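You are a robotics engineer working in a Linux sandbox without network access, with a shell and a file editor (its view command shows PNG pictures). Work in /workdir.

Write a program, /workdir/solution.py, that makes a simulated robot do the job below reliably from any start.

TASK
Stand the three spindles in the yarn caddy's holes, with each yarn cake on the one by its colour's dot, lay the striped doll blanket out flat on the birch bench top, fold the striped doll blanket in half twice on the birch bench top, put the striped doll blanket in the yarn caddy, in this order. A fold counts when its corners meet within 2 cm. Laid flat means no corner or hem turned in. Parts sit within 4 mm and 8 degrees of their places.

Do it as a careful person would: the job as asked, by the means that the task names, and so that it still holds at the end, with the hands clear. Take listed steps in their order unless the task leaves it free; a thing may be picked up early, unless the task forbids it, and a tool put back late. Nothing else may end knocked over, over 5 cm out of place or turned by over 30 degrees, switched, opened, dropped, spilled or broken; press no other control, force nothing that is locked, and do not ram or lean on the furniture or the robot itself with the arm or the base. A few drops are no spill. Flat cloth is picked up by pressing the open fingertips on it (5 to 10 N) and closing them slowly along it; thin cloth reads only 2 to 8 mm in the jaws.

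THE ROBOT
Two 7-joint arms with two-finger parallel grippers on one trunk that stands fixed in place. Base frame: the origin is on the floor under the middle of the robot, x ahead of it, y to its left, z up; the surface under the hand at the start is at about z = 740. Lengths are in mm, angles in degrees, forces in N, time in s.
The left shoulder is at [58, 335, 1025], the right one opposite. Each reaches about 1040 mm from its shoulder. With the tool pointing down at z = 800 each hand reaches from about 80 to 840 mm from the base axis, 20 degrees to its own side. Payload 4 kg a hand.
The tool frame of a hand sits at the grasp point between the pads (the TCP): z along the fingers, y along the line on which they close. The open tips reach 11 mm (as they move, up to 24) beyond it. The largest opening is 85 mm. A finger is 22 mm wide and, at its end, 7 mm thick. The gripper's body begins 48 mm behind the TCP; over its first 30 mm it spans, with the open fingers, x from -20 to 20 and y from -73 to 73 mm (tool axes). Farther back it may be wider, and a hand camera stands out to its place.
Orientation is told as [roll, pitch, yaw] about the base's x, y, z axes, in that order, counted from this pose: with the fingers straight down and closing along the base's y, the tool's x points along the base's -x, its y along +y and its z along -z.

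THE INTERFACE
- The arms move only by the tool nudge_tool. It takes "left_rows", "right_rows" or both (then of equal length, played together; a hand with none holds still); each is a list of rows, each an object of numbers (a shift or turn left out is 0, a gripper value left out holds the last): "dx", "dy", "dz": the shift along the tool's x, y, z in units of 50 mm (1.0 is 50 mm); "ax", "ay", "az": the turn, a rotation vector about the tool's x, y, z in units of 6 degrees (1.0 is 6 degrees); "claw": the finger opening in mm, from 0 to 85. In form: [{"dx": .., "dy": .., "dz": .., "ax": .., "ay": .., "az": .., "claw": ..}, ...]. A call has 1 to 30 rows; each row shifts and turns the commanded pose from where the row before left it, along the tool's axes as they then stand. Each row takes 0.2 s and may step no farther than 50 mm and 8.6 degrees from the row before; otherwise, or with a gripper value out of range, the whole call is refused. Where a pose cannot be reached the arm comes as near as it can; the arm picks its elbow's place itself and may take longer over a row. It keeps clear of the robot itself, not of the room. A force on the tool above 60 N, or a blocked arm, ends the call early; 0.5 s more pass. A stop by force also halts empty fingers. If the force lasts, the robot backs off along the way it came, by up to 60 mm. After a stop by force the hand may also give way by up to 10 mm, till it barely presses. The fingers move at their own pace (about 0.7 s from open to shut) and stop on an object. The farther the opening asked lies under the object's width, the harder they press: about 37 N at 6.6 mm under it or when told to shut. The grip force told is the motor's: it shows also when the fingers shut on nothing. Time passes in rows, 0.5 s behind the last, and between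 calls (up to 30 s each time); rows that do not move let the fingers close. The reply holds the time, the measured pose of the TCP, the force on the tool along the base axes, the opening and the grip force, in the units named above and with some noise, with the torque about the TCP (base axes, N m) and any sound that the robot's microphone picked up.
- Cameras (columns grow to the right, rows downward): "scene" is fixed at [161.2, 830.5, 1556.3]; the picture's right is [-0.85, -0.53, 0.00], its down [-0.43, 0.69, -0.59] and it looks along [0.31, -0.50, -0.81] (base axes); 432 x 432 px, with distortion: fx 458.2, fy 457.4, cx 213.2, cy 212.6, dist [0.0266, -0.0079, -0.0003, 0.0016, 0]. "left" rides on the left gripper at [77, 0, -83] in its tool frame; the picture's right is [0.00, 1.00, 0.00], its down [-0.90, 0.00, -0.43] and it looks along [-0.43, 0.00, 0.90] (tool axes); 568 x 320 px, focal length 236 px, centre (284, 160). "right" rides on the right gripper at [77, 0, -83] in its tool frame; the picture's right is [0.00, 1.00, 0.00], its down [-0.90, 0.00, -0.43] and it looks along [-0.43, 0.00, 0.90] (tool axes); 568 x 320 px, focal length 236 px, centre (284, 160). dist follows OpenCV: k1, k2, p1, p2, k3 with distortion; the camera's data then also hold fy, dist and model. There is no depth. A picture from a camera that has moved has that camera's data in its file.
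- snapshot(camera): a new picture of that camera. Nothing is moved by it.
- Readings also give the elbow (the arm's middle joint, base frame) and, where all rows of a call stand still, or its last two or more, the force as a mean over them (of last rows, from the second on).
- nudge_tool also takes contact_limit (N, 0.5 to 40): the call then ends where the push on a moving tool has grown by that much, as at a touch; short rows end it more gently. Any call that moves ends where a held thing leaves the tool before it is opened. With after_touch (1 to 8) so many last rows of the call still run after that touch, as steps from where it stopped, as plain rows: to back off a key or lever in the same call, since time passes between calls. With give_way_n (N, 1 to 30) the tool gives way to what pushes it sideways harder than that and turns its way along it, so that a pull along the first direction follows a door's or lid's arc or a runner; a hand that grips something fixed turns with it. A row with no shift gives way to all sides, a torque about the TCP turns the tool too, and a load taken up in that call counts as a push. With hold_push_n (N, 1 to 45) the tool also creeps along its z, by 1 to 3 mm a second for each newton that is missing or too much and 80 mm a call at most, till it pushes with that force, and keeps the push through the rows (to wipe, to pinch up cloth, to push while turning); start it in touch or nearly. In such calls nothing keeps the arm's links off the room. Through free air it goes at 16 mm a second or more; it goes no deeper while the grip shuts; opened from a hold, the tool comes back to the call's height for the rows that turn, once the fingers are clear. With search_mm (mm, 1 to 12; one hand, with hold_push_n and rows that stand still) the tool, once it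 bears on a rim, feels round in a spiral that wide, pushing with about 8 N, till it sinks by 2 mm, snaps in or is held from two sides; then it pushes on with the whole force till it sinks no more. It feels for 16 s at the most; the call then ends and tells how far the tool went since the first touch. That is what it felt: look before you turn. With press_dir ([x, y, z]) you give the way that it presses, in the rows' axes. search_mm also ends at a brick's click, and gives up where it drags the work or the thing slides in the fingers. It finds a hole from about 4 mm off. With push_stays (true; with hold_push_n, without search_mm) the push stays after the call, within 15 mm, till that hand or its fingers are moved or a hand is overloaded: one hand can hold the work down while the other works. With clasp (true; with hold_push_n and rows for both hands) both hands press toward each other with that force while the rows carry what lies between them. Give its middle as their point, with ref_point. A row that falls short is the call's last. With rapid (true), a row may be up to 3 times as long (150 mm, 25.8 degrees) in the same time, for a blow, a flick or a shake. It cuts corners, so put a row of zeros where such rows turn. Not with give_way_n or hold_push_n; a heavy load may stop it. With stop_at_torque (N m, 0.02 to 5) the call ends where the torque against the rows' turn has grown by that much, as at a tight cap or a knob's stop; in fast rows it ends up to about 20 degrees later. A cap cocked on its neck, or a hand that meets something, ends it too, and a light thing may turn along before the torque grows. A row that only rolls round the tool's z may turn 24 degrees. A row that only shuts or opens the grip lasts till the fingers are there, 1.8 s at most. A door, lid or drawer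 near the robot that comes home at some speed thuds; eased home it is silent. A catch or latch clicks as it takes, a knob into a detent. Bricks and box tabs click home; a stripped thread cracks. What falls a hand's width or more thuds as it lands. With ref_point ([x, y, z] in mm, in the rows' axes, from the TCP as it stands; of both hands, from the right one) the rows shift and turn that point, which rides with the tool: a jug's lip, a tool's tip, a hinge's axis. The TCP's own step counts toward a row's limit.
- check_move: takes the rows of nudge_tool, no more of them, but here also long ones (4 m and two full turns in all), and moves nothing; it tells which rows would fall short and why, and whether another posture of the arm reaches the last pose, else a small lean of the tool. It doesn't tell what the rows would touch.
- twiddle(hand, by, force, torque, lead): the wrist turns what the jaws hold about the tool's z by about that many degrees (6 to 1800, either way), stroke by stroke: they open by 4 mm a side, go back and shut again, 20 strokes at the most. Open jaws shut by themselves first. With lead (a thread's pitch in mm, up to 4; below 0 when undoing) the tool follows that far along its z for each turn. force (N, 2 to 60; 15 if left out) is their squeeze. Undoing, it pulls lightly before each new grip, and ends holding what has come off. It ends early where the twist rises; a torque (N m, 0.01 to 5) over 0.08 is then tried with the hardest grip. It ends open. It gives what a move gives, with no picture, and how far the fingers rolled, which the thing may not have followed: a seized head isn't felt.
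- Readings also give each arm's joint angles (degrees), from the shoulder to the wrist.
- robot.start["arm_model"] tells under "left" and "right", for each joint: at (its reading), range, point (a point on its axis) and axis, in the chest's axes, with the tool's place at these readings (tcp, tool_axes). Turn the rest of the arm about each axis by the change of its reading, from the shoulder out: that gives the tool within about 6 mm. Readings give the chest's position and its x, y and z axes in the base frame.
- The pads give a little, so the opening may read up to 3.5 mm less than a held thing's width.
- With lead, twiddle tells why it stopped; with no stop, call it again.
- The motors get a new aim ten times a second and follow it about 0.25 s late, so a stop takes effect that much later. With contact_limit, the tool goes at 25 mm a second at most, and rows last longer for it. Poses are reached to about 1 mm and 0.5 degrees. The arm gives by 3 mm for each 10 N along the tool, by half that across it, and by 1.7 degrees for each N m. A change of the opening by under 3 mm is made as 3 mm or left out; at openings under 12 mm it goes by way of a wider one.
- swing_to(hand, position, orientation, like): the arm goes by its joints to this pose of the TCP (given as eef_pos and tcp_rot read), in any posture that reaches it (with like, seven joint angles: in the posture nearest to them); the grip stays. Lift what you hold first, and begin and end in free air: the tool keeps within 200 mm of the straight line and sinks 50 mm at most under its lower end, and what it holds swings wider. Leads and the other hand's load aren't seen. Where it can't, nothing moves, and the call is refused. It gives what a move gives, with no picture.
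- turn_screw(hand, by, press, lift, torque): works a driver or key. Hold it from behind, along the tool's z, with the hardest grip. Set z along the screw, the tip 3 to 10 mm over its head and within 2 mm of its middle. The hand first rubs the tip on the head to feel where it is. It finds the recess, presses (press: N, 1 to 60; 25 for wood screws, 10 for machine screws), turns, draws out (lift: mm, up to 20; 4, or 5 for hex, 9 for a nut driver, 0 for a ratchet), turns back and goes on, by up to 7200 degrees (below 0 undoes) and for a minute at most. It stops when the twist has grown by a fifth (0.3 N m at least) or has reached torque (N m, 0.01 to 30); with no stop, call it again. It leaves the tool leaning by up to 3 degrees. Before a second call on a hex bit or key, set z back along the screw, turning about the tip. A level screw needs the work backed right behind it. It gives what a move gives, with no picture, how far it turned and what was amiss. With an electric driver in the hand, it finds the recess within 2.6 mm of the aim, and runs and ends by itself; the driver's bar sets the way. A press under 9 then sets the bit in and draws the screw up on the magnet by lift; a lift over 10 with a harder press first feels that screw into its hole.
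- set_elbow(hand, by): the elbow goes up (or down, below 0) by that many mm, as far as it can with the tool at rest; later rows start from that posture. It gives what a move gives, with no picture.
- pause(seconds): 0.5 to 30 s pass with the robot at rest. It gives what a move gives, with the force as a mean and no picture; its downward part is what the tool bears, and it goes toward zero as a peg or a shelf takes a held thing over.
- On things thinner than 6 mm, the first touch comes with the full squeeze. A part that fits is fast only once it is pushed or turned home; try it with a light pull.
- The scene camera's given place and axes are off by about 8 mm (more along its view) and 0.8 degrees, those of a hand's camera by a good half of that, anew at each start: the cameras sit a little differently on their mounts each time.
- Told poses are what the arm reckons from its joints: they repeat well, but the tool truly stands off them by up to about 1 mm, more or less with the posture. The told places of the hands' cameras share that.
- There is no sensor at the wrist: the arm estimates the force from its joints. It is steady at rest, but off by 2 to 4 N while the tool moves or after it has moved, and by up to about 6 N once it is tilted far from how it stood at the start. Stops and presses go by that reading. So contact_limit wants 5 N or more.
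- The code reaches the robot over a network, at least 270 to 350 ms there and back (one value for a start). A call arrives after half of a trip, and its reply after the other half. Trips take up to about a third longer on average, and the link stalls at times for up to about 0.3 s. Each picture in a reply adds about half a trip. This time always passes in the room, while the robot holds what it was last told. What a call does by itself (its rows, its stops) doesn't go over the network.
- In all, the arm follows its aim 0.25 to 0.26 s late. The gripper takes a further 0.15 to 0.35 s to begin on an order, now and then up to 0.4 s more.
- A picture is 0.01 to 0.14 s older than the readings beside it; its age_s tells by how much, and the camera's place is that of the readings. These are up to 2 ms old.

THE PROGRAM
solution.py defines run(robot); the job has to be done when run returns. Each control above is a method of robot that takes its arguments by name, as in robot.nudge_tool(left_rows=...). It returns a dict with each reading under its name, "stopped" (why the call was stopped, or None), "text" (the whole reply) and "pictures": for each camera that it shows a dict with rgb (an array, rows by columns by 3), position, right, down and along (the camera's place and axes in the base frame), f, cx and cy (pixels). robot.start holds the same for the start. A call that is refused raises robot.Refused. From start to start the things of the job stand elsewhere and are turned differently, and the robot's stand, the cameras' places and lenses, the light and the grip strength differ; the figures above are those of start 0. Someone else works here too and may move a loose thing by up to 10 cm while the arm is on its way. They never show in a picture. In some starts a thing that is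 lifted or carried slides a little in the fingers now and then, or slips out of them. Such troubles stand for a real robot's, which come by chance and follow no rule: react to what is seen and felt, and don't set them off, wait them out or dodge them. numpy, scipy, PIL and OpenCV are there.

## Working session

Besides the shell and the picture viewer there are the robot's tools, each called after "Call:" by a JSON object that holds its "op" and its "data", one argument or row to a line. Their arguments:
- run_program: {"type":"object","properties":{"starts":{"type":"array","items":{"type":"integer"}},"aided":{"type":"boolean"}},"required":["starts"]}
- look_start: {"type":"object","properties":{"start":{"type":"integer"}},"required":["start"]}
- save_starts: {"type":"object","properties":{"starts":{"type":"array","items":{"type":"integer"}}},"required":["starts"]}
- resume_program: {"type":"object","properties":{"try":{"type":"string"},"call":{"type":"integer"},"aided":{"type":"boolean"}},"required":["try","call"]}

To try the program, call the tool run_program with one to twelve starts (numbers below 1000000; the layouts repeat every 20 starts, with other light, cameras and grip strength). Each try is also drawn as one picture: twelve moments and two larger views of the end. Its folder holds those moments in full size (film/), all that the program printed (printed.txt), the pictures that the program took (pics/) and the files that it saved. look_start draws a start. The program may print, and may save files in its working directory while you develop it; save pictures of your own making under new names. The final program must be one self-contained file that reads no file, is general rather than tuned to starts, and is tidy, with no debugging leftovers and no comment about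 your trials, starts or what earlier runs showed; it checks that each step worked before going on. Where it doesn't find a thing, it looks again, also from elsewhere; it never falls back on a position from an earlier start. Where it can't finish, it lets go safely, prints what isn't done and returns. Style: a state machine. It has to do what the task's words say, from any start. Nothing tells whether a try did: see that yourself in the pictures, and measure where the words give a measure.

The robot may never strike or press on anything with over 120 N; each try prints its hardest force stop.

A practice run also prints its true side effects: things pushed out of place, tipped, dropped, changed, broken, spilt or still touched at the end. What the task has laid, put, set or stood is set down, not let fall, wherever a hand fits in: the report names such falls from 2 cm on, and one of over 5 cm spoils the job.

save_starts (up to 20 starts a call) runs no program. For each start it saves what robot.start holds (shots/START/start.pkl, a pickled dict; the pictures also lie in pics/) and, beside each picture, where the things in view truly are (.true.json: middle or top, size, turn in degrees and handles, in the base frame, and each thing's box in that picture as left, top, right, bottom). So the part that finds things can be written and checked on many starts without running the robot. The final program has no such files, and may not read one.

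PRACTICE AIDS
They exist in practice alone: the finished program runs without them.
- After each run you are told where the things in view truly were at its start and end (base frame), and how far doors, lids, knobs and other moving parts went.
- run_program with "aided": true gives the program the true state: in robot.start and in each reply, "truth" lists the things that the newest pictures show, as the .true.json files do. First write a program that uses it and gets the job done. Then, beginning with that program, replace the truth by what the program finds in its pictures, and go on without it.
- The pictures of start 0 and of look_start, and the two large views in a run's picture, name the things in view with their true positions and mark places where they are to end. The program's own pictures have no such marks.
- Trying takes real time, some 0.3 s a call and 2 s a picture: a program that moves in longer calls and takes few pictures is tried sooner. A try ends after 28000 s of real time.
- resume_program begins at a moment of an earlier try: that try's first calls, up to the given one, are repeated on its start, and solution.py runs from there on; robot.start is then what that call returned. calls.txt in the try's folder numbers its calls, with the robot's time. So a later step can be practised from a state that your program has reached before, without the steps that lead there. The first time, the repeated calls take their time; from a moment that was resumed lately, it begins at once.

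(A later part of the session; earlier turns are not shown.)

```bash
cd /workdir; cat src/e_cloth.py; cat src/b_view.py
```

```text
# ---------------------------------------------------------------- the blanket in pictures

BLANKET_LENGTH, BLANKET_WIDTH, STRIPE = 337.0, 275.0, 37.5
RAGGED = 4.0               # what a wavy outline adds to the size between the corners
CRUMPLED, FLAT, HALVED, QUARTERED, STOWED = range(5)
# For each shape: the height of its rim, its least and greatest size across and along the stripes, its blue
# stripes, and how much of a corner may be rounded off.
SHAPES = {FLAT: (3.0, (328, 343), (266, 283), 2, 7.0),
          HALVED: (9.0, (159, 171.5), (268, 285), 1, 9.5),
          QUARTERED: (16.0, (159, 174), (125, 150), 1, 11.0),
          STOWED: (16.0, (150, 186), (120, 160), 1, 25.0)}


def grown(mask, cells):
    return cv2.distanceTransform((~mask).astype(np.uint8), cv2.DIST_L2, 5) <= cells


def blobs(mask, least):
    """The connected parts of a mask that have some least number of cells, largest first."""
    _, labels, stats, _ = cv2.connectedComponentsWithStats(mask.astype(np.uint8))
    sizes = stats[1:, cv2.CC_STAT_AREA]
    return [labels == index + 1 for index in np.argsort(-sizes) if sizes[index] >= least]


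class Stripes:
    """The blanket as a view shows it on a level: its pink and blue stripes, and the cloth that they span.

    Colours within the outline of some other thing, given as points on it, are left out.
    """

    def __init__(self, view, middle, level, other):
        self.view, self.middle, self.level, self.other = view, middle, level, other
        self.plan = plan = Plan(view, middle, level, 380)
        red, green, blue = np.moveaxis(cv2.GaussianBlur(plan.log, (0, 0), 1), -1, 0)
        allowed = plan.seen.astype(np.uint8)
        outline = view.on_level(view.pixels(other), level)[:, :2] - plan.points[0, 0]
        cv2.fillConvexPoly(allowed, cv2.convexHull(outline[:, ::-1].astype(np.int32)), 0)
        glare = cv2.dilate(plan.rgb, np.ones((5, 5)))
        rosy = red - 2 * green + blue > np.interp(glare[..., 0], [235, 253], [0.42, 0.12])
        bluish = blue - red > np.interp(glare[..., 2], [235, 253], [0.42, 0.2])
        pink, blue = (sum(blobs(mask & (allowed > 0), 120), np.zeros_like(rosy))
                      for mask in (ndimage.binary_closing(rosy & (red > blue - 0.15), iterations=2), bluish & ~rosy))
        parts = blobs(~grown(~grown(pink | blue, 32), 30), 4000)
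        self.cloth = next((part for part in parts if (part & pink).sum() > 800), np.zeros_like(pink))
        self.pink, self.blue = pink & self.cloth, blue & self.cloth
        self.found = bool(self.cloth.any())
        self.whole = self.found and bool(plan.seen[grown(self.cloth, 6)].all())
        self.points = plan.points[self.pink | self.blue]

    def centre(self):
        return (self.points.min(0) + self.points.max(0)) / 2

    def covers(self, mask, points):
        return self.plan.read(mask.astype(np.uint8), points) > 0.5

    def has_moved(self, view):
        """Whether a newer view shows the stripes elsewhere, as far as both views see the same ground."""
        now = Stripes(view, self.middle, self.level, self.other)
        both = self.plan.seen & now.plan.seen
        old, new = ((stripes.pink | stripes.blue) & both for stripes in (self, now))
        strays = (old & ~grown(new, 14)).sum() + (new & ~grown(old, 14)).sum()
        log('   moved?', old.sum(), new.sum(), strays)  #DBG
        return strays > 400 + 0.3 * old.sum()

    def corners(self, shape, ground=BENCH):
        """The corners [end][side], if the blanket lies in this shape.  A folded one has its hems at end 0."""
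        height, across_range, along_range, blue_stripes, rounding = SHAPES[shape]
        seen = Stripes(self.view, self.middle, ground + height, self.other)
        stripes = blobs(seen.blue, 1500)
        if not seen.whole or len(stripes) != blue_stripes:
            return None
        along = np.linalg.eigh(np.cov(seen.plan.points[stripes[0]].T))[1][:, 1]
        axes = np.array([left_of(along), along])
        across = seen.points @ axes[0]
        if np.median(seen.plan.points[stripes[0]] @ axes[0]) < (across.min() + across.max()) / 2:
            axes[0] *= -1
        own = seen.points @ axes.T
        corners, cut = np.zeros((2, 2, 2)), []
        for end, side in itertools.product((0, 1), repeat=2):
            outward = own * [2 * end - 1, 2 * side - 1]
            near = outward[np.linalg.norm(outward - outward[outward.sum(1).argmax()], axis=1) < 42]
            corner = np.percentile(near, 99, axis=0)
            cut.append(np.linalg.norm(near - corner, axis=1).min())
            corners[end, side] = corner * [2 * end - 1, 2 * side - 1] @ axes
        acrosses = np.r_[np.linalg.norm(corners[0] - corners[1], axis=1), np.ptp(own[:, 0]) - RAGGED]
        alongs = np.r_[np.linalg.norm(corners[:, 0] - corners[:, 1], axis=1), np.ptp(own[:, 1]) - RAGGED]
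        filled = min(stripe.sum() for stripe in stripes) / (STRIPE * alongs[-1])
        turned_back = (seen.pink & grown(seen.blue, 22)).sum()
        log('   shape', shape, 'across', acrosses, 'along', alongs, 'cut', np.array(cut), 'filled %.2f' % filled, 'back', turned_back)  #DBG
        self.rough = corners  #DBG
        fits = all(low <= size <= high for sizes, (low, high) in ((acrosses, across_range), (alongs, along_range))
                   for size in sizes)
        return corners if fits and max(cut) < rounding and filled > 0.7 and turned_back < 100 else None

    def hems(self):
        """Stretches of pink hem with bare ground beside them, best first; the cloth lies to their left."""
        stretches = []
        for stripe in blobs(self.pink, 1200):
            cells = cv2.findContours(stripe.astype(np.uint8), cv2.RETR_EXTERNAL, cv2.CHAIN_APPROX_NONE)[0][0][:, 0]
            line = ndimage.gaussian_filter1d(self.plan.points[cells[:, 1], cells[:, 0]], 3, axis=0, mode='wrap')
            way = np.r_[0, np.cumsum(np.linalg.norm(np.diff(line, axis=0), axis=1))]
            line = np.stack([np.interp(np.arange(way[-1]), way, axis) for axis in line.T], 1)
            ahead, behind = (np.arctan2(*(sign * (np.roll(line, -sign * 14, 0) - line)).T[::-1]) for sign in (1, -1))
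            bend = wrap(np.degrees(ahead - behind))
            sharp = (bend > 52) & (bend == ndimage.maximum_filter1d(bend, 21, mode='wrap'))
            inward = np.c_[-np.sin(ahead) - np.sin(behind), np.cos(ahead) + np.cos(behind)] / 2
            free = ndimage.median_filter(~self.covers(self.cloth, line - 14 * inward), 15, mode='wrap') & ~sharp
            hemlike = self.covers(self.pink, line + 23 * inward) & ~self.covers(self.pink, line + 58 * inward)
            order = np.roll(np.arange(len(line)), -free.argmin())
            for run, in ndimage.find_objects(ndimage.label(free[order])[0]):
                good = np.flatnonzero(hemlike[order[run]])
                if len(good) > 120 and np.ptp(good) > 175:
                    picked = order[run][good[0]:good[-1]]
                    open_behind = self.covers(self.blue, (line + 2.5 * STRIPE * inward)[picked]).mean()
                    stretches.append((len(picked) * (1 + open_behind), line[picked]))
        return [line for _, line in sorted(stretches, key=lambda stretch: -stretch[0])]

    def bands(self):
        """Straight stretches of any stripe, best first, each told like a hem by a line along one of its sides."""
        steps, stretches = np.arange(-240, 241, 3.0), []
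        for mask, worth in ((self.pink, 1.0), (self.blue, 0.8)):
            depth = np.minimum(cv2.distanceTransform(mask.astype(np.uint8), cv2.DIST_L2, 5), 15)
            for angle in range(0, 180, 4):
                grid = self.centre() + steps[:, None, None] * toward(angle) + steps[:, None] * toward(angle + 90)
                inside = self.plan.read(depth, grid)
                total = np.cumsum(inside, 0)
                runs = total - np.maximum.accumulate(total * (inside < 8), 0)
                last, row = np.unravel_index(runs.argmax(), runs.shape)
                first = np.flatnonzero(runs[:last + 1, row] == 0).max(initial=0)
                stretches.append((worth * runs.max(), grid[first, row], grid[last, row]))
        taken = []
        for _, start, end in sorted(stretches, key=lambda stretch: -stretch[0]):
            if norm(end - start) > 155 and all(gap_to_segment((start + end) / 2, *ends) > 25 for ends in taken):
                taken.append((start, end))
                line = start + np.arange(-8, norm(end - start) + 10)[:, None] * unit(end - start)
                side = STRIPE * left_of(unit(end - start))
                left, right = (self.covers(self.cloth, line + way * side).sum()
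                               + 2 * self.covers(self.blue, line + 2 * way * side).sum() for way in (1, -1))
                yield line - side / 2 if left > right else line[::-1] + side / 2

    def tips(self, middle):
        """The pink places that stand out farthest from a point, each with the direction in which it points."""
        pink, cloth = self.plan.points[self.pink], self.plan.points[self.cloth]
        while len(pink):
            tip = pink[np.linalg.norm(pink - middle, axis=1).argmax()]
            yield tip, tip - cloth[np.linalg.norm(cloth - tip, axis=1) < 60].mean(0)
            pink = pink[np.linalg.norm(pink - tip, axis=1) > 70]

    def clutter(self):
        """Points where something lies on the bench, told by its having a warmer hue than the wood."""
        plan = Plan(self.view, self.middle, BENCH, 520, 4)
        warmth = cv2.blur(plan.log[..., 0] - plan.log[..., 2], (3, 3))
        plain = plan.seen & (plan.rgb.max(-1) < 245) & ~self.covers(grown(self.cloth, 8), plan.points)
        odd = plain & (warmth > np.median(warmth[plain]) + 0.3)
        return plan.points[sum(blobs(odd, 60), np.zeros_like(odd))]


# ---------------------------------------------------------------- pictures

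def between_cells(image, cells):
    values = ndimage.map_coordinates(image, cells.reshape(-1, 2).T, order=1, output=np.float32)
    return values.reshape(cells.shape[:-1])


class View:
    """One picture of a hand's camera.  The mount is that camera's error: a shift and a turn in its own axes."""

    def __init__(self, picture, tool, opening, mount):
        self.rgb = picture['rgb'].astype(np.float32)
        self.log = np.log(cv2.GaussianBlur(self.rgb, (0, 0), 0.6) + 6)
        self.focus, self.middle = picture['f'], np.array([picture['cx'], picture['cy']])
        self.told_place = np.array(picture['position'], float)
        self.told_axes = np.array([picture['right'], picture['down'], picture['along']], float).T
        self.tool, self.opening = tool, opening
        self.correct(mount)
        self.clear = self.beside_fingers()

    def correct(self, mount):
        self.place = self.told_place + self.told_axes @ mount[:3]
        self.axes = self.told_axes @ Rotation.from_rotvec(mount[3:], degrees=True).as_matrix()

    def pixels(self, points):
        local = (points - self.place) @ self.axes
        return self.middle + self.focus * local[..., :2] / np.maximum(local[..., 2:], 1.0)

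    def rays(self, pixels):
        flat = (np.asarray(pixels, float) - self.middle) / self.focus
        return flat @ self.axes[:, :2].T + self.axes[:, 2]

    def on_level(self, pixels, z):
        rays = self.rays(pixels)
        return self.place + rays * (z - self.place[2]) / rays[..., 2:]

    def beside_fingers(self):
        """A mask of the pixels that the fingers do not hide."""
        clear = np.ones(self.rgb.shape[:2], np.uint8)
        inner, tip = self.opening / 2, tip_reach(self.opening)
        parts = ([(13, inner - 1, tip + 2), (13, inner + 11, tip + 2), (15, inner - 1, tip - 45),
                  (15, inner + 22, tip - 45)],
                 [(18, inner - 8, tip - 40), (18, inner + 34, tip - 40), (22, 0, -52), (22, 80, -60)])
        for side, part in itertools.product((1, -1), parts):
            corners = np.array([(front * x, side * y, z) for x, y, z in part for front in (1, -1)])
            outline = self.pixels(self.tool[:3] + corners @ axes_of(self.tool).T)
            cv2.fillConvexPoly(clear, cv2.convexHull(outline.astype(np.int32)), 0)
        return clear

    def read(self, image, points):
        return between_cells(image, self.pixels(points)[..., ::-1])

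    def sample(self, points):
        """The colours seen at a grid of points, and where they are in plain view."""
        where = self.pixels(points).astype(np.float32)
        colours = cv2.remap(self.rgb, where, None, cv2.INTER_LINEAR, borderMode=cv2.BORDER_REPLICATE)
        return colours, cv2.remap(self.clear, where, None, cv2.INTER_NEAREST) > 0


class Plan:
    """A level square of the room as a view shows it from straight above."""

    def __init__(self, view, middle, z, reach, scale=1.0, angle=0.0):
        self.scale, self.axes = scale, np.array([toward(angle), toward(angle + 90)])
        steps = np.arange(0, 2 * reach + scale / 2, scale) - reach
        self.points = np.asarray(middle[:2]) + np.stack(np.meshgrid(steps, steps, indexing='ij'), -1) @ self.axes
        self.rgb, self.seen = view.sample(np.dstack([self.points, np.full(self.points.shape[:2], z)]))
        self.log = np.log(self.rgb + 6)

    def read(self, image, points):
        return between_cells(image, (points - self.points[0, 0]) @ self.axes.T / self.scale)

    def ring_mean(self, image, inner, outer):
        size = math.ceil(outer / self.scale)
        radius = np.hypot(*np.mgrid[-size:size + 1, -size:size + 1]) * self.scale
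        kernel = ((radius >= inner) & (radius <= outer)).astype(np.float32)
        return cv2.filter2D(image, -1, kernel / kernel.sum(), borderType=cv2.BORDER_REPLICATE)

    def peaks(self, score, least, apart, most=12):
        """The places of the highest scores, best first."""
        highest = ndimage.maximum_filter(score, size=2 * round(apart / self.scale) + 1)
        cells = np.argwhere((score == highest) & (score > least))
        return [self.points[tuple(cell)] for cell in cells[np.argsort(-score[tuple(cells.T)])][:most]]


class Eyes:
    """Takes pictures with the hands' cameras and knows how those sit."""

    def __init__(self, body):
        self.body = body
        self.mount = {hand: np.zeros(6) for hand in HANDS}
        self.offset = np.zeros(3)

    def look(self, hand):
        picture = dict(self.body.robot.snapshot(camera=hand)['pictures'][hand])
        picture['position'] = np.array(picture['position']) - self.offset
        return View(picture, self.body.measured(hand), self.body.opening(hand), self.mount[hand])

    def look_at(self, hand, target, distance, twist=None, loaded=False):
        """A view of a target from above, with the wrist as near to a twist as it gets.  A loaded hand stays shut."""
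        chain = self.body.chain[hand]
        twist = chain.twist(self.body.aim[hand]) if twist is None else twist
        choices = sorted(itertools.product(range(-150, 151, 15), (25, 15, 5, -5, 35, 45)),
                         key=lambda choice: abs(choice[0] - twist) + 4 * abs(choice[1] - 25))
        sight = CAMERA_PLACE + distance * CAMERA_AXES @ unit([0, -0.35 if loaded else -0.12, 1])
        for turn, tilt in choices:
            tool = holding(sight, target, bearing(target[:2] - chain.base) + turn, tilt)
            if abs(wrap(chain.twist(tool))) < 160 and chain.ease(tool) > 14:
                self.body.travel(hand, tool, opening=None if loaded else 85)
                return self.look(hand)
        raise Setback('a place cannot be looked at')

    def align(self, views):
        """Take out the shift between the told places of camera and tool, from views at several headings."""
        rows = np.vstack([np.c_[axes_of(view.tool), np.eye(3)[:, :2]] for view in views])
        apart = np.concatenate([view.told_place - view.tool[:3] for view in views])
        shift = at(np.linalg.lstsq(rows, apart, rcond=None)[0][3:], 0)
        self.offset += shift
        for view in views:
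            view.told_place -= shift


def bench_end(view):
    """How far to the left the bench shows, told by the warm hue of its wood."""
    plan = Plan(view, (600, 850), BENCH, 300, 5)
    wood = plan.seen & (plan.log[..., 0] - plan.log[..., 2] > np.where(plan.rgb[..., 0] > 240, 0.05, 0.2))
    return plan.points[0, np.cumprod(wood.sum(0) > 4) > 0, 1].max(initial=0)


# ---------------------------------------------------------------- the caddy

BLOCK_TOP, RIM_TOP, TRAY_FLOOR = 770.0, 772.0, 746.0
HOLE_PITCH, DOT_BEFORE_HOLE = 80.0, 37.5
CADDY_HALF_WIDTH, WALL, BLOCK_END, TRAY_START, TRAY_END = 128.0, 8.0, 47.0, -49.0, -275.0
TRAY_MIDDLE = (TRAY_START + TRAY_END) / 2
COLOURS = ('blue', 'pink', 'cream')
# Round marks: their radius, and the mix of log red, green and blue in which they stand out from their ground.
SPOTS = {'hole': (4.3, (-0.4, -0.4, -0.2)),
         'blue': (8.7, (-0.9, 0.0, 0.9)), 'pink': (8.7, (1.0, -2.0, 1.0)), 'cream': (8.7, (-1.5, 0.0, 3.0)),
         'blue core': (9.0, (1.0, 0.0, -1.0)), 'pink core': (9.0, (-0.5, 1.5, -1.0)),
         'cream core': (6.8, (-0.3, -0.4, -0.3))}


class Caddy:
    """Its own frame has its origin at the middle hole, x along the holes and y away from the tray."""

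    def __init__(self, origin, angle, colours):
        self.origin, self.angle, self.colours = np.array(origin, float), angle, colours

    def point(self, x, y):
        return self.origin + x * toward(self.angle) + y * toward(self.angle + 90)

    def own(self, point):
        return (point[..., :2] - self.origin) @ np.array([toward(self.angle), toward(self.angle + 90)]).T

    def hole(self, index):
        return self.point((index - 1) * HOLE_PITCH, 0)

    def beyond(self, points):
        """How far points lie outside the caddy's outline."""
        x, y = self.own(points).T
        return np.max([abs(x) - CADDY_HALF_WIDTH, y - BLOCK_END, TRAY_END - WALL - y], axis=0)

    def in_tray(self, points):
        return (self.beyond(points) < -WALL / 2) & (self.own(points)[..., 1] < TRAY_START + WALL / 2)

    def floor_at(self, point):
        if self.beyond(point) > 0:
            return BENCH
        return BLOCK_TOP if self.own(point)[1] > TRAY_START else TRAY_FLOOR

    def solid(self):
        """Points on the top of the walls and of the block."""
        x, y = np.meshgrid(np.linspace(-CADDY_HALF_WIDTH, CADDY_HALF_WIDTH, 33), np.linspace(TRAY_END - WALL, BLOCK_END, 42))
        keep = (abs(x) > CADDY_HALF_WIDTH - WALL - 1) | (y < TRAY_END + 1) | (y > TRAY_START - 3)
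        return np.c_[self.point(x[keep][:, None], y[keep][:, None]), np.full(keep.sum(), RIM_TOP)]

    def top_gear(self):
        """The corners of the room over the block that the dots and the cakes take up."""
        return np.array([at(self.point(x, y), z) for x in (-115, 115) for y, z in
                         ((TRAY_START, BLOCK_TOP), (-32, BLOCK_TOP + 42), (35, BLOCK_TOP + 42), (35, BLOCK_TOP))])

    def marks(self):
        """The holes and dots: kind and place in the caddy's frame."""
        for index, colour in enumerate(self.colours):
            yield 'hole', ((index - 1) * HOLE_PITCH, 0.0)
            yield colour, ((index - 1) * HOLE_PITCH, -DOT_BEFORE_HOLE)


def mark_contrast(plan, kind):
    radius, tint = SPOTS[kind][0], plan.log @ np.float32(SPOTS[kind][1])
    return (plan.ring_mean(tint, 0, 0.75 * radius) - plan.ring_mean(tint, radius + 2.5, radius + 6)) * plan.seen


def find_caddy(view, middle, reach, order=None):
    """The caddy, by its row of three dots and the holes beside them; None where it does not show.

    Once the order of the dots' colours is known, the holes need not show.
    """
    plan = Plan(view, middle, BLOCK_TOP, reach)
    contrast = {kind: mark_contrast(plan, kind) for kind in ('hole', *COLOURS)}
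    near = {kind: ndimage.maximum_filter(score, size=7) for kind, score in contrast.items()}
    best, found = 0.0, None
    for blue, pink in itertools.product(*(plan.peaks(contrast[kind], 0.2, 10, 25) for kind in ('blue', 'pink'))):
        for colours in [order] if order else itertools.permutations(COLOURS):
            step = (blue - pink) / (colours.index('blue') - colours.index('pink'))
            size = norm(step) / HOLE_PITCH
            if abs(size - 1) > 0.12:
                continue
            dots = [pink + (index - colours.index('pink')) * step for index in range(3)]
            holes = [dot + size * DOT_BEFORE_HOLE * left_of(unit(step)) for dot in dots]
            scores = [plan.read(near[kind], dot) for kind, dot in zip(colours, dots)]
            scores += scores if order else [plan.read(near['hole'], hole) for hole in holes]
            total = np.clip(scores, 0, 0.5).sum() * 2
            if total > max(best, 3.9):
                best, found = total, Caddy(holes[1], bearing(step), colours)
    return found


def spot_middle(plan, kind, play):
    """The middle of a round mark within some play of the plan's middle, or None."""
    radius, middle = SPOTS[kind][0], plan.points.mean((0, 1))
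    contrast = mark_contrast(plan, kind) * (np.linalg.norm(plan.points - middle, axis=-1) <= play)
    if contrast.max() < 0.25:
        return None
    spot = plan.points[np.unravel_index(contrast.argmax(), contrast.shape)]
    shade = plan.rgb.mean(-1) if kind in ('hole', 'cream core') else plan.log @ np.float32(SPOTS[kind][1])
    for _ in range(3):
        away = np.linalg.norm(plan.points - spot, axis=-1)
        inside, around = away < radius + 2.5, (away > radius + 2) & (away < radius + 5)
        if not plan.seen[inside].all():
            return None
        ground, mark = np.median(shade[around]), np.median(shade[away < 0.7 * radius])
        weight = np.clip(((shade - ground) / (mark - ground + 1e-6) - 0.3) / 0.4, 0, 1) * inside
        if not 0.65 < weight.sum() * plan.scale ** 2 / (math.pi * radius ** 2) < 1.4:
            return None
        spot = np.tensordot(weight, plan.points, 2) / weight.sum()
    return spot


def read_marks(view, caddy, play=5.0):
    """For each mark that shows: its place in the caddy's frame and its pixel."""
    found = []
    for kind, own in caddy.marks():
        spot = spot_middle(Plan(view, caddy.point(*own), BLOCK_TOP, play + 16, 0.5), kind, play)
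        if spot is not None:
            found.append((own, view.pixels(at(spot, BLOCK_TOP))))
    return found


def fit_caddy(caddy, sightings, mount=None):
    """Fit the caddy to marks read in views and, where a first guess of it is given, the camera's mount too.

    Returns the caddy, the mount and the mean miss.
    """
    def misses(guess):
        fitted, rows = Caddy(guess[:2], guess[2], caddy.colours), []
        for view, marks in sightings:
            if mount is not None:
                view.correct(guess[3:])
            rows += [view.on_level(pixel, BLOCK_TOP)[:2] - fitted.point(*own) for own, pixel in marks]
        return np.concatenate(rows)

    doubt = np.array([6, 6, 12, 0.6, 0.6, 0.6])
    first = np.r_[caddy.origin, caddy.angle, [] if mount is None else mount]
    best = least_squares(lambda guess: np.r_[misses(guess) / 0.5, guess[3:] / doubt[:len(guess) - 3]], first,
                         loss='soft_l1', f_scale=2.0).x
    return Caddy(best[:2], best[2], caddy.colours), best[3:], float(np.sqrt(np.mean(misses(best) ** 2)))
```

```bash
cd /workdir; cat src/a_core.py; cat src/z_dev.py; cat dev/mk.sh dev/final.sh dev/r0.py; ls runs | tail -3; ls runs/$(ls runs | tail -1) | head
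```

```text
"""Set up the yarn caddy, then spread, fold and stow the doll blanket.

Lengths are in mm and angles in degrees, in the robot's base frame.  A pose is
[x, y, z, heading, tilt, roll]: the heading is the side on which the hand's camera
sits, the tilt swings the fingers from straight down toward the heading, and the
roll swings them to the left of it.
"""
import contextlib
import functools
import itertools
import math

import cv2
import numpy as np
from scipy import ndimage
from scipy.optimize import least_squares
from scipy.spatial.transform import Rotation

HANDS = ('left', 'right')
BENCH = 740.0
SHORT = 'out of reach'
UP = np.array([0.0, 0.0, 1.0])
FINGERS_DOWN = np.diag([1.0, -1.0, -1.0])
TOLD_ZERO = np.diag([-1.0, 1.0, -1.0])
WRIST_BEHIND_TCP = 310.0
WALL_MARGIN = 85.0
CAMERA_PLACE = np.array([77.0, 0.0, -83.0])
CAMERA_AXES = np.array([[0.0, 1.0, 0.0], [-0.9026, 0.0, -0.4305], [-0.4305, 0.0, 0.9026]]).T
# A hand as a set of balls: place in the tool's frame, and radius.
HAND_BALLS = np.array([(0, 0, -260, 46), (0, 0, -210, 46), (0, 0, -160, 46), (50, 0, -142, 36), (-8, 0, -105, 46),
                       (72, 0, -95, 28), (0, 45, -60, 25), (0, -45, -60, 25), (0, 0, -55, 28), (0, 0, 0, 20)], float)


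class Setback(Exception):
    """A step has not worked; the job looks again and goes on from what it finds."""


# ---------------------------------------------------------------- geometry

def norm(vector):
    return float(np.linalg.norm(vector))


def unit(vector):
    return np.asarray(vector, float) / norm(vector)


def toward(angle):
    return np.array([math.cos(math.radians(angle)), math.sin(math.radians(angle))])


def bearing(vector):
    return math.degrees(math.atan2(vector[1], vector[0]))


def left_of(vector):
    return np.array([-vector[1], vector[0]])


def wrap(angle):
    return (angle + 180.0) % 360.0 - 180.0


def at(point, z):
    return np.array([point[0], point[1], z], float)


def pose(place, heading, tilt=0.0, roll=0.0):
    return np.array([*place, heading, tilt, roll], float)


def shifted(old, by):
    return old + np.r_[by, 0.0, 0.0, 0.0]


def at_height(old, z):
    return np.r_[old[:2], z, old[3:]]


def axes_of(tool):
    return Rotation.from_euler('ZXY', [tool[3], tool[5], -tool[4]], degrees=True).as_matrix() @ FINGERS_DOWN


def pose_from(place, axes):
    heading, roll, tilt = Rotation.from_matrix(axes @ FINGERS_DOWN).as_euler('ZXY', degrees=True)
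    return pose(place, heading, -tilt, roll)


def holding(offset, place, heading, tilt=0.0, roll=0.0):
    """The pose that brings a point, given in the tool's frame, to a place."""
    turned = pose(place, heading, tilt, roll)
    return shifted(turned, -axes_of(turned) @ offset)


def tip_reach(opening):
    """How far the fingertips stand beyond the TCP."""
    return float(np.interp(opening, [0, 20, 40, 50, 60, 70, 85], [24, 23.7, 22, 20.5, 18.5, 16, 11]))


def gap_to_segment(points, start, end):
    along = end - start
    share = np.clip((points - start) @ along / max(along @ along, 1e-9), 0, 1)
    return np.linalg.norm(points - start - share[..., None] * along, axis=-1)


def hand_clearance(tool, opening, points):
    """The least distance from the hand, taken as a set of boxes, to some points; below zero where it covers one."""
    inner, tip = opening / 2, tip_reach(opening)
    boxes = np.array([(-11, 11, inner, inner + 9, tip - 38, tip),          # pads
                      (-17, 17, inner, inner + 34, tip - 65, tip - 38),    # knuckles
                      (-20, 20, 0, 68, -85, -42),                          # links
                      (-53, 40, 0, 30, -125, -75),                         # palm
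                      (40, 98, 0, 18, -115, -74),                          # camera
                      (-42, 82, 0, 46, -170, -115),
                      (-46, 46, 0, 46, -330, -170)], float)                # wrist
    local = (points - tool[:3]) @ axes_of(tool)
    local[:, 1] = abs(local[:, 1])
    outside = np.maximum(boxes[:, None, 0::2] - local, local - boxes[:, None, 1::2])
    return float((np.linalg.norm(np.maximum(outside, 0), axis=-1) + np.minimum(outside.max(-1), 0)).min())


# ---------------------------------------------------------------- the arms

class Chain:
    """Kinematics of one arm, from the model that the robot tells."""

    def __init__(self, model, chest):
        self.at = np.array(model['at'], float)
        self.low, self.high = np.array(model['range'], float).T
        self.point = np.array(model['point'], float) + chest
        self.axis = np.array([unit(axis) for axis in model['axis']])
        self.cross = [np.cross(np.eye(3), axis) for axis in self.axis]
        self.tcp = np.array(model['tcp'], float) + chest
        self.tool = np.array(model['tool_axes'], float).T
        self.base = self.point[0, :2]
        self.wall = math.inf

    def forward(self, joints):
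        turn, shift = np.eye(3), np.zeros(3)
        points, axes = [], []
        for point, axis, cross, angle in zip(self.point, self.axis, self.cross, np.radians(joints - self.at)):
            points.append(turn @ point + shift)
            axes.append(turn @ axis)
            own = np.eye(3) + math.sin(angle) * cross + (1 - math.cos(angle)) * cross @ cross
            shift = shift + turn @ (point - own @ point)
            turn = turn @ own
        return turn @ self.tcp + shift, turn @ self.tool, np.array(points), np.array(axes)

    def wrist(self, tool):
        """Where the wrist stands, seen from above and from the arm's base."""
        return (tool[:3] - WRIST_BEHIND_TCP * axes_of(tool)[:, 2])[:2] - self.base

    def twist(self, tool):
        """The heading counted from straight outward; the last joint ends near half a turn."""
        return tool[3] - bearing(self.wrist(tool))

    def off_wall(self, tool):
        """What hand and wrist have to spare toward the wall on the left."""
        return self.wall - WALL_MARGIN - max(tool[1], self.base[1] + self.wrist(tool)[1])

    def solve(self, tool):
        """Joint angles for a pose, with the elbow high and clear of the limits; None if there are none."""
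        wanted = axes_of(tool)
        mirror = math.copysign(1, self.base[1])
        joints = np.array([-mirror * bearing(self.wrist(tool)), 25, 0, 95, 0, 60, -mirror * wrap(self.twist(tool))])
        joints = np.clip(joints, self.low + 10, self.high - 10)
        for count in range(40):
            place, now, points, axes = self.forward(joints)
            error = np.r_[(tool[:3] - place) / 300, Rotation.from_matrix(wanted @ now.T).as_rotvec()]
            jacobian = np.vstack([np.cross(axes, place - points).T / 300, axes.T])
            inverse = jacobian.T @ np.linalg.inv(jacobian @ jacobian.T + 1e-3 * np.eye(6))
            step = inverse @ error
            if count < 32:
                wish = 0.6 * (np.maximum(self.low + 15 - joints, 0) - np.maximum(joints - self.high + 15, 0))
                wish[2] -= 0.5 * joints[2]
                step += (np.eye(7) - inverse @ jacobian) @ np.radians(wish)
            step *= min(1, 0.5 / (np.abs(step).max() + 1e-9))
            joints = np.clip(joints + np.degrees(step), self.low, self.high)
            if np.abs(step).max() < 5e-3 and np.abs(error).max() < 3e-3:
                break
        return joints if np.abs(error).max() < 5e-3 else None

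    def ease(self, tool):
        """Degrees to spare at the tightest joint; below zero where the pose is out of reach."""
        joints = self.solve(tool) if self.off_wall(tool) > 0 else None
        if joints is None:
            return -30.0
        spare = np.minimum(joints - self.low, self.high - joints)
        spare[3] = min(spare[3], joints[3] - 15)
        spare[5] = min(spare[5], joints[5] - 5)
        return float(min(spare.min(), 40 - abs(joints[2]) / 2))

    def balls(self, tool):
        """The arm in a pose that it reaches, as a set of balls: place and radius."""
        points = self.forward(self.solve(tool))[2]
        links = np.vstack([np.linspace(points[1], points[3], 9), np.linspace(points[3], points[5], 8)])
        return np.vstack([np.c_[links, np.full(len(links), 52.0)],
                          np.c_[tool[:3] + HAND_BALLS[:, :3] @ axes_of(tool).T, HAND_BALLS[:, 3]]])


class Body:
    """Moves the hands by absolute poses and keeps the newest reading."""

    def __init__(self, robot):
        self.robot = robot
        self.reading = robot.start
        chest = np.array(robot.start['chest position'], float)
        self.chain = {hand: Chain(robot.start['arm_model'][hand], chest) for hand in HANDS}
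        self.aim = {hand: self.unwound(hand, self.measured(hand)) for hand in HANDS}

    def told(self, hand, name):
        return np.array(self.reading[f'{hand}_{name}'], float)

    def opening(self, hand):
        return float(self.told(hand, 'opening'))

    def measured(self, hand):
        axes = Rotation.from_euler('xyz', self.told(hand, 'tcp_rot'), degrees=True).as_matrix() @ TOLD_ZERO
        return pose_from(self.told(hand, 'eef_pos'), axes)

    def unwound(self, hand, tool):
        """The same pose, its heading counted so that the wrist need not pass its end."""
        twist = self.chain[hand].twist(tool)
        return tool + np.array([0, 0, 0, wrap(twist) - twist, 0, 0])

    def follow(self, hand):
        """Take the measured pose as the commanded one."""
        now = self.measured(hand)
        now[3] = self.aim[hand][3] + wrap(now[3] - self.aim[hand][3])
        self.aim[hand] = now

    def move(self, ways, pace=40.0, **options):
        """Lead hands through lists of poses, each with an opening as its seventh number if that changes.

        Returns why the robot stopped early, or None.
        """
        rows = {hand: [] for hand in ways}
        for stops in zip(*ways.values()):
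            legs = {}
            for hand, stop in zip(ways, stops):
                legs[hand] = np.array(stop[:6]) - self.aim[hand]
                legs[hand][3] = wrap(legs[hand][3])
            count = max(1, *(math.ceil(max(norm(leg[:3]) / pace, abs(leg[3:]).sum() / 8.4)) for leg in legs.values()))
            for (hand, leg), stop in zip(legs.items(), stops):
                for _ in range(count):
                    rows[hand].append(row_between(self.aim[hand], self.aim[hand] + leg / count, *stop[6:]))
                    self.aim[hand] = self.aim[hand] + leg / count
        stopped = None
        for first in range(0, len(rows[hand]), 30):
            self.reading = self.robot.nudge_tool(**{f'{hand}_rows': rows[hand][first:first + 30] for hand in ways},
                                                 **options)
            stopped = self.reading['stopped'] or (SHORT if SHORT in self.reading['text'] else None)
            if stopped:
                for hand in ways:
                    self.follow(hand)
                break
        return stopped

    def can_follow(self, ways):
        """Whether the hands can go through lists of poses together, clear of their joints' ends and of each other."""
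        for hand, way in ways.items():
            twists = np.array([self.chain[hand].twist(stop) for stop in way])
            twists = wrap(twists[0]) + np.r_[0, np.cumsum(wrap(np.diff(twists)))]
            if abs(twists).max() > 168 or any(self.chain[hand].ease(stop) < 4 for stop in way):
                return False
        for stops in zip(*ways.values()) if len(ways) > 1 else ():
            one, other = (self.chain[hand].balls(stop) for hand, stop in zip(ways, stops))
            if (np.linalg.norm(one[:, None, :3] - other[:, :3], axis=-1) - one[:, 3:] - other[:, 3]).min() < 15:
                return False
        return True

    def go(self, hand, *stops, **options):
        """Move one hand through free air."""
        self.go_both({hand: stops}, **options)

    def go_both(self, ways, **options):
        stopped = self.move(ways, **options)
        if stopped:
            raise Setback(f'a move ended early: {stopped}')

    def grip(self, opening, *hands):
        self.move({hand: [np.r_[self.aim[hand], opening]] for hand in hands})

    def route(self, hand, goal, height):
        """A way up to a height, round the arm's base and the wrist's end, and down to the goal."""
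        chain, start = self.chain[hand], self.aim[hand]
        twists = chain.twist(start), wrap(chain.twist(goal))
        turn = twists[1] - twists[0]
        if abs(twists[1]) > 172 and abs(turn) > 180:
            turn = wrap(turn)
        ends = [np.array([norm(chain.wrist(tool)), bearing(chain.wrist(tool)), max(tool[2], height), *tool[4:6]])
                for tool in (start, goal)]
        count = max(1, math.ceil(max(norm(goal[:2] - start[:2]) / 80, abs(turn) / 15, abs(goal[4] - start[4]) / 15)))
        way = [at_height(start, height)] if start[2] < height else []
        for share in np.linspace(0, 1, count + 1)[1:]:
            radius, side, z, tilt, roll = ends[0] + share * (ends[1] - ends[0])
            tool = pose([0, 0, z], side + twists[0] + share * turn, tilt, roll)
            tool[:2] = chain.base + radius * toward(side) + WRIST_BEHIND_TCP * axes_of(tool)[:2, 2]
            tool[1] += min(0, chain.off_wall(tool))
            way.append(tool)
        return way + ([goal[:6]] if goal[2] < height else [])

    def travel(self, hand, goal, height=900.0, opening=None, pace=40.0):
        """Cross the bench at a height; where the arm gets stuck on the way, it goes by its joints instead."""
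        way = self.route(hand, goal, height)
        stopped = self.move({hand: way if opening is None else [np.r_[stop, opening] for stop in way]}, pace)
        if stopped == SHORT:
            self.move({hand: [at_height(self.aim[hand], max(self.aim[hand][2], height + 60))]})
            self.swing(hand, at_height(goal, max(goal[2], height + 60)))
            self.go(hand, goal)
        elif stopped:
            raise Setback(f'a move ended early: {stopped}')
        self.raise_elbow(hand)

    def swing(self, hand, goal):
        joints = self.chain[hand].solve(goal)
        if joints is None:
            raise Setback('a pose is out of reach')
        turn = Rotation.from_matrix(axes_of(goal) @ TOLD_ZERO).as_euler('xyz', degrees=True)
        try:
            self.reading = self.robot.swing_to(hand=hand, position=goal[:3].tolist(), orientation=turn.tolist(),
                                               like=joints.tolist())
        except self.robot.Refused as refusal:
            raise Setback(f'the arm finds no way: {refusal}')
        self.aim[hand] = self.unwound(hand, self.measured(hand) if self.reading['stopped'] else goal)

    def raise_elbow(self, hand, play=60.0):
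        """Bring an elbow that has drifted aside back up."""
        joints = self.chain[hand].solve(self.aim[hand])
        if joints is not None:
            rise = self.chain[hand].forward(joints)[2][3, 2] - self.told(hand, 'elbow')[2]
            if rise > play:
                self.reading = self.robot.set_elbow(hand=hand, by=float(rise + 10))

    def parked(self, hand):
        """A pose high in front of the arm's base, out of the other hand's way."""
        return pose(at(self.chain[hand].base + [270, 0], 1080), 0)

    def park(self, hand):
        if norm((self.aim[hand] - self.parked(hand))[:3]) > 20:
            self.travel(hand, self.parked(hand), opening=85)

    def rise(self, hand, by):
        self.move({hand: [shifted(self.aim[hand], by * UP)]})

    def feel_in(self, hand, direction):
        """Press what is held on a rim and feel round till it sinks."""
        press = (direction @ axes_of(self.aim[hand])).tolist()
        self.reading = self.robot.nudge_tool(**{f'{hand}_rows': [{}] * 5}, hold_push_n=10, search_mm=5, press_dir=press)
        self.follow(hand)

    def settle(self, hand, goal):
        """Take out what the arm has missed of a pose."""
        self.follow(hand)
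        self.go(hand, goal)


def row_between(start, end, opening=None):
    axes = axes_of(start)
    shift = axes.T @ (end[:3] - start[:3]) / 50
    turn = Rotation.from_matrix(axes.T @ axes_of(end)).as_rotvec(degrees=True) / 6
    row = dict(zip(('dx', 'dy', 'dz', 'ax', 'ay', 'az'), np.r_[shift, turn].tolist()))
    return row if opening is None else dict(row, claw=float(opening))




# ======== development only
import time as _time, pickle as _pickle, builtins as _b
np.set_printoptions(precision=1, suppress=True, linewidth=220)
ELBOW = False
_LOG = open('log.txt', 'w')
def log(*a):
    _b.print(*a, file=_LOG, flush=True)
class _Proxy:
    def __init__(s, r):
        s._r = r; s.Refused = r.Refused; s.start = dict(r.start); s.n = 0; s.t0 = _time.time(); s.last = r.start; s.truth = r.start.get('truth'); s.shots = []
        if 'left_eef_pos' not in s.start: s.start.update(r.pause(seconds=0.5)); s.last = s.start
        s.start.setdefault('arm_model', _ARM); s.start.setdefault('chest position', [0, 0, 1024.7])
    def __getattr__(s, name):
        def call(**kw):
            t = _time.time()
            try: out = getattr(s._r, name)(**kw)
            except s._r.Refused as e:
                log('   !! refused', name, str(e)[:200]); raise
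            s.n += 1
            if 'truth' in out: s.truth = out['truth']
            if 'left_eef_pos' in out:
                s.last = out
                hs = [h for h in HANDS if h + '_rows' in kw or kw.get('hand') == h] or ['left']
                for h in hs:
                    ax = Rotation.from_euler('xyz', out[h + '_tcp_rot'], degrees=True).as_matrix() @ TOLD_ZERO
                    log('   #%d %s %s' % (s.n, name[:5], h[0]), pose_from(out[h + '_eef_pos'], ax), 'F', np.array(out[h + '_force']), 'o', out[h + '_opening'], round(out[h + '_finger_force']),
                        'q', np.round(out[h + '_joint angles']).astype(int), *(['E', np.round(out[h + '_elbow']).astype(int)] if ELBOW else []), 't%.0f/%.0f' % (out['t'], _time.time() - s.t0), (out['stopped'] or '')[:150], 'SHORT ' + ' '.join(l[:260] for l in out['text'].split('\n') if 'out of reach' in l) if 'out of reach' in out['text'] else '',
                        *[l[:200] for l in out['text'].split('\n') if 'sound' in l.lower() or 'heard' in l.lower()])
            elif name == 'snapshot':
                log('   #%d snap %s' % (s.n, kw['camera']))
                c = kw['camera']
                s.shots.append(dict(n=s.n, camera=c, truth=out.get('truth'), **{k: s.last.get(c + '_' + k) for k in ('eef_pos', 'tcp_rot', 'opening')}))
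                _pickle.dump(s.shots, open('shots.pkl', 'wb'))
            return out
        return call
_run = run
def run(robot):
    global PX
    PX = _Proxy(robot)
    try: _run(PX)
    except Exception:
        import traceback; log(traceback.format_exc()); _b.print(traceback.format_exc()[-600:])
def truth(name):
    return [t if 'blanket' in name else (t['centre'], t['yaw'], t['tilt']) for t in (PX.truth or []) if t['name'] == name and 'centre' in t]
_ARM = {'left': {'at': [-17.81, 12.12, 21.39, 85.73, -4.41, 82.93, -140.68], 'range': [[-175.0, 175.0], [-126.0, 126.0], [-175.0, 175.0], [2.0, 145.0], [-175.0, 175.0], [-117.0, 117.0], [-175.0, 175.0]], 'point': [[60.0, 330.0, -128.4], [58.4, 335.1, 0.0], [98.5, 354.7, 205.7], [144.5, 363.3, 410.9], [308.6, 489.3, 384.9], [390.0, 555.8, 372.0], [390.2, 555.8, 204.5]], 'axis': [[0.0, 0.0, -1.0], [-0.3058, 0.9521, 0.0], [0.1999, 0.0642, 0.9777], [-0.6243, 0.7774, 0.0766], [0.7679, 0.6287, -0.1223], [-0.6335, 0.7738, 0.0003], [0.0004, 0.0007, -1.0]], 'slides': [False, False, False, False, False, False, False], 'tcp': [390.3, 555.9, 62.5], 'tool_axes': [[-1.0, 0.0003, -0.0004], [0.0003, 1.0, 0.0007], [0.0004, 0.0007, -1.0]]}, 'right': {'at': [53.64, 29.46, 1.87, 76.62, -0.92, 74.01, 128.25], 'range': [[-175.0, 175.0], [-126.0, 126.0], [-175.0, 175.0], [2.0, 145.0], [-175.0, 175.0], [-117.0, 117.0], [-175.0, 175.0]], 'point': [[60.0, -330.0, -128.4], [64.3, -333.2, 0.0], [130.8, -253.7, 183.2], [187.1, -166.4, 366.3], [306.1, -5.2, 308.5], [369.0, 74.8, 279.2], [368.8, 74.7, 111.7]], 'axis': [[0.0, 0.0, 1.0], [-0.8053, 0.5928, 0.0], [-0.2915, -0.396, -0.8707], [-0.788, 0.6154, -0.0161], [-0.595, -0.7546, 0.2767], [-0.7854, 0.619, -0.0007], [0.0002, 0.0014, 1.0]], 'slides': [False, False, False, False, False, False, False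], 'tcp': [368.8, 74.5, -30.3], 'tool_axes': [[-1.0, -0.0002, 0.0002], [-0.0002, 1.0, -0.0014], [-0.0002, -0.0014, -1.0]]}}
cat src/[a-w]_*.py dev/lay.py dev/$1 src/z_dev.py > solution.py; python3 -m py_compile solution.py
#!/bin/bash
cd /workdir; cat src/[a-w]_*.py | grep -v '#DBG$' > solution.py; python3 -m py_compile solution.py; grep -n 'log(\|corners(' solution.py | grep -v 'np.log\|def corners\|\.corners(' 
MOST_STATES = 40
052_start316
052_start318
052_start319
calls.txt
film
film.png
log.txt
pics
printed.txt
shots.pkl
solution.py
```

```bash
cd /workdir; ls runs | grep -E '^(047|052)' | tr '\n' ' '; grep -E 'sits\?|stands\?|hole [0-9]|STATE' runs/052_start312/log.txt | tail -45 | cut -c1-150
```

```text
047_start220 047_start221 047_start222 047_start223 047_start224 047_start225 047_start226 047_start227 047_start228 047_start229 047_start230 047_start231 052_start300 052_start302 052_start305 052_start308 052_start309 052_start310 052_start312 052_start314 052_start315 052_start316 052_start318 052_start319    sits? pink 826 0.9322033898305084
   stands? [ 0.4  0.1  0.3  0.1  0.1 -0.2  1.   1.4  1.1  1.3  1.3  1.   0.8]
   hole 0 memory True bare False stands False cake True
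   sits? cream 840 0.8285714285714286
   stands? [1.3 1.3 1.3 1.3 1.3 1.3 1.3 1.3 1.3 1.3 1.3 1.3 1.4]
   hole 1 memory True bare False stands True cake True
   sits? blue 840 0.0
   stands? [1.4 1.3 1.3 1.4 1.3 1.3 1.3 1.3 1.4 1.4 1.4 1.4 1.4]
   hole 2 memory True bare False stands True cake False
   stands? [1.4 1.3 1.3 1.4 1.3 1.3 1.3 1.3 1.4 1.4 1.4 1.4 1.4]
STATE pick_cake
STATE thread_cake
STATE inspect
   sits? pink 840 0.9154761904761904
   stands? [0.2 0.  0.2 0.3 0.4 0.1 0.7 1.4 1.4 1.4 1.2 0.9 0.7]
   hole 0 memory True bare False stands True cake True
   sits? cream 840 0.8380952380952381
   stands? [1.3 1.3 1.3 1.3 1.3 1.3 1.3 1.3 1.4 1.4 1.4 1.4 1.4]
   hole 1 memory True bare False stands True cake True
   sits? blue 840 0.9273809523809524
   stands? [ 0.4  0.6  0.4  0.3  0.2 -0.3  1.2  1.5  1.2  1.2  1.2  0.7  0.8]
   hole 2 memory True bare False stands True cake True
STATE start
STATE survey
STATE spread
STATE survey
STATE spread
STATE survey
STATE fold_once
STATE survey
STATE fold_twice
STATE survey
STATE stow
STATE survey
STATE start
STATE inspect
   sits? pink 840 0.9988095238095238
   stands? [-0.1 -0.1  0.4  0.9  1.1  1.2  1.1  1.1  1.2  1.2  1.1  1.   0.8]
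   hole 0 memory True bare False stands True cake True
   sits? cream 840 0.8761904761904762
   stands? [1.2 1.2 1.2 1.2 1.3 1.3 1.3 1.4 1.4 1.4 1.4 1.3 1.2]
   hole 1 memory True bare False stands True cake True
   sits? blue 555 0.9855855855855856
   stands? [ 0.3  0.2 -0.  -0.4  0.2  1.1  1.3  1.2  1.2  1.   0.8  0.4  0.5]
   hole 2 memory True bare False stands True cake True
```

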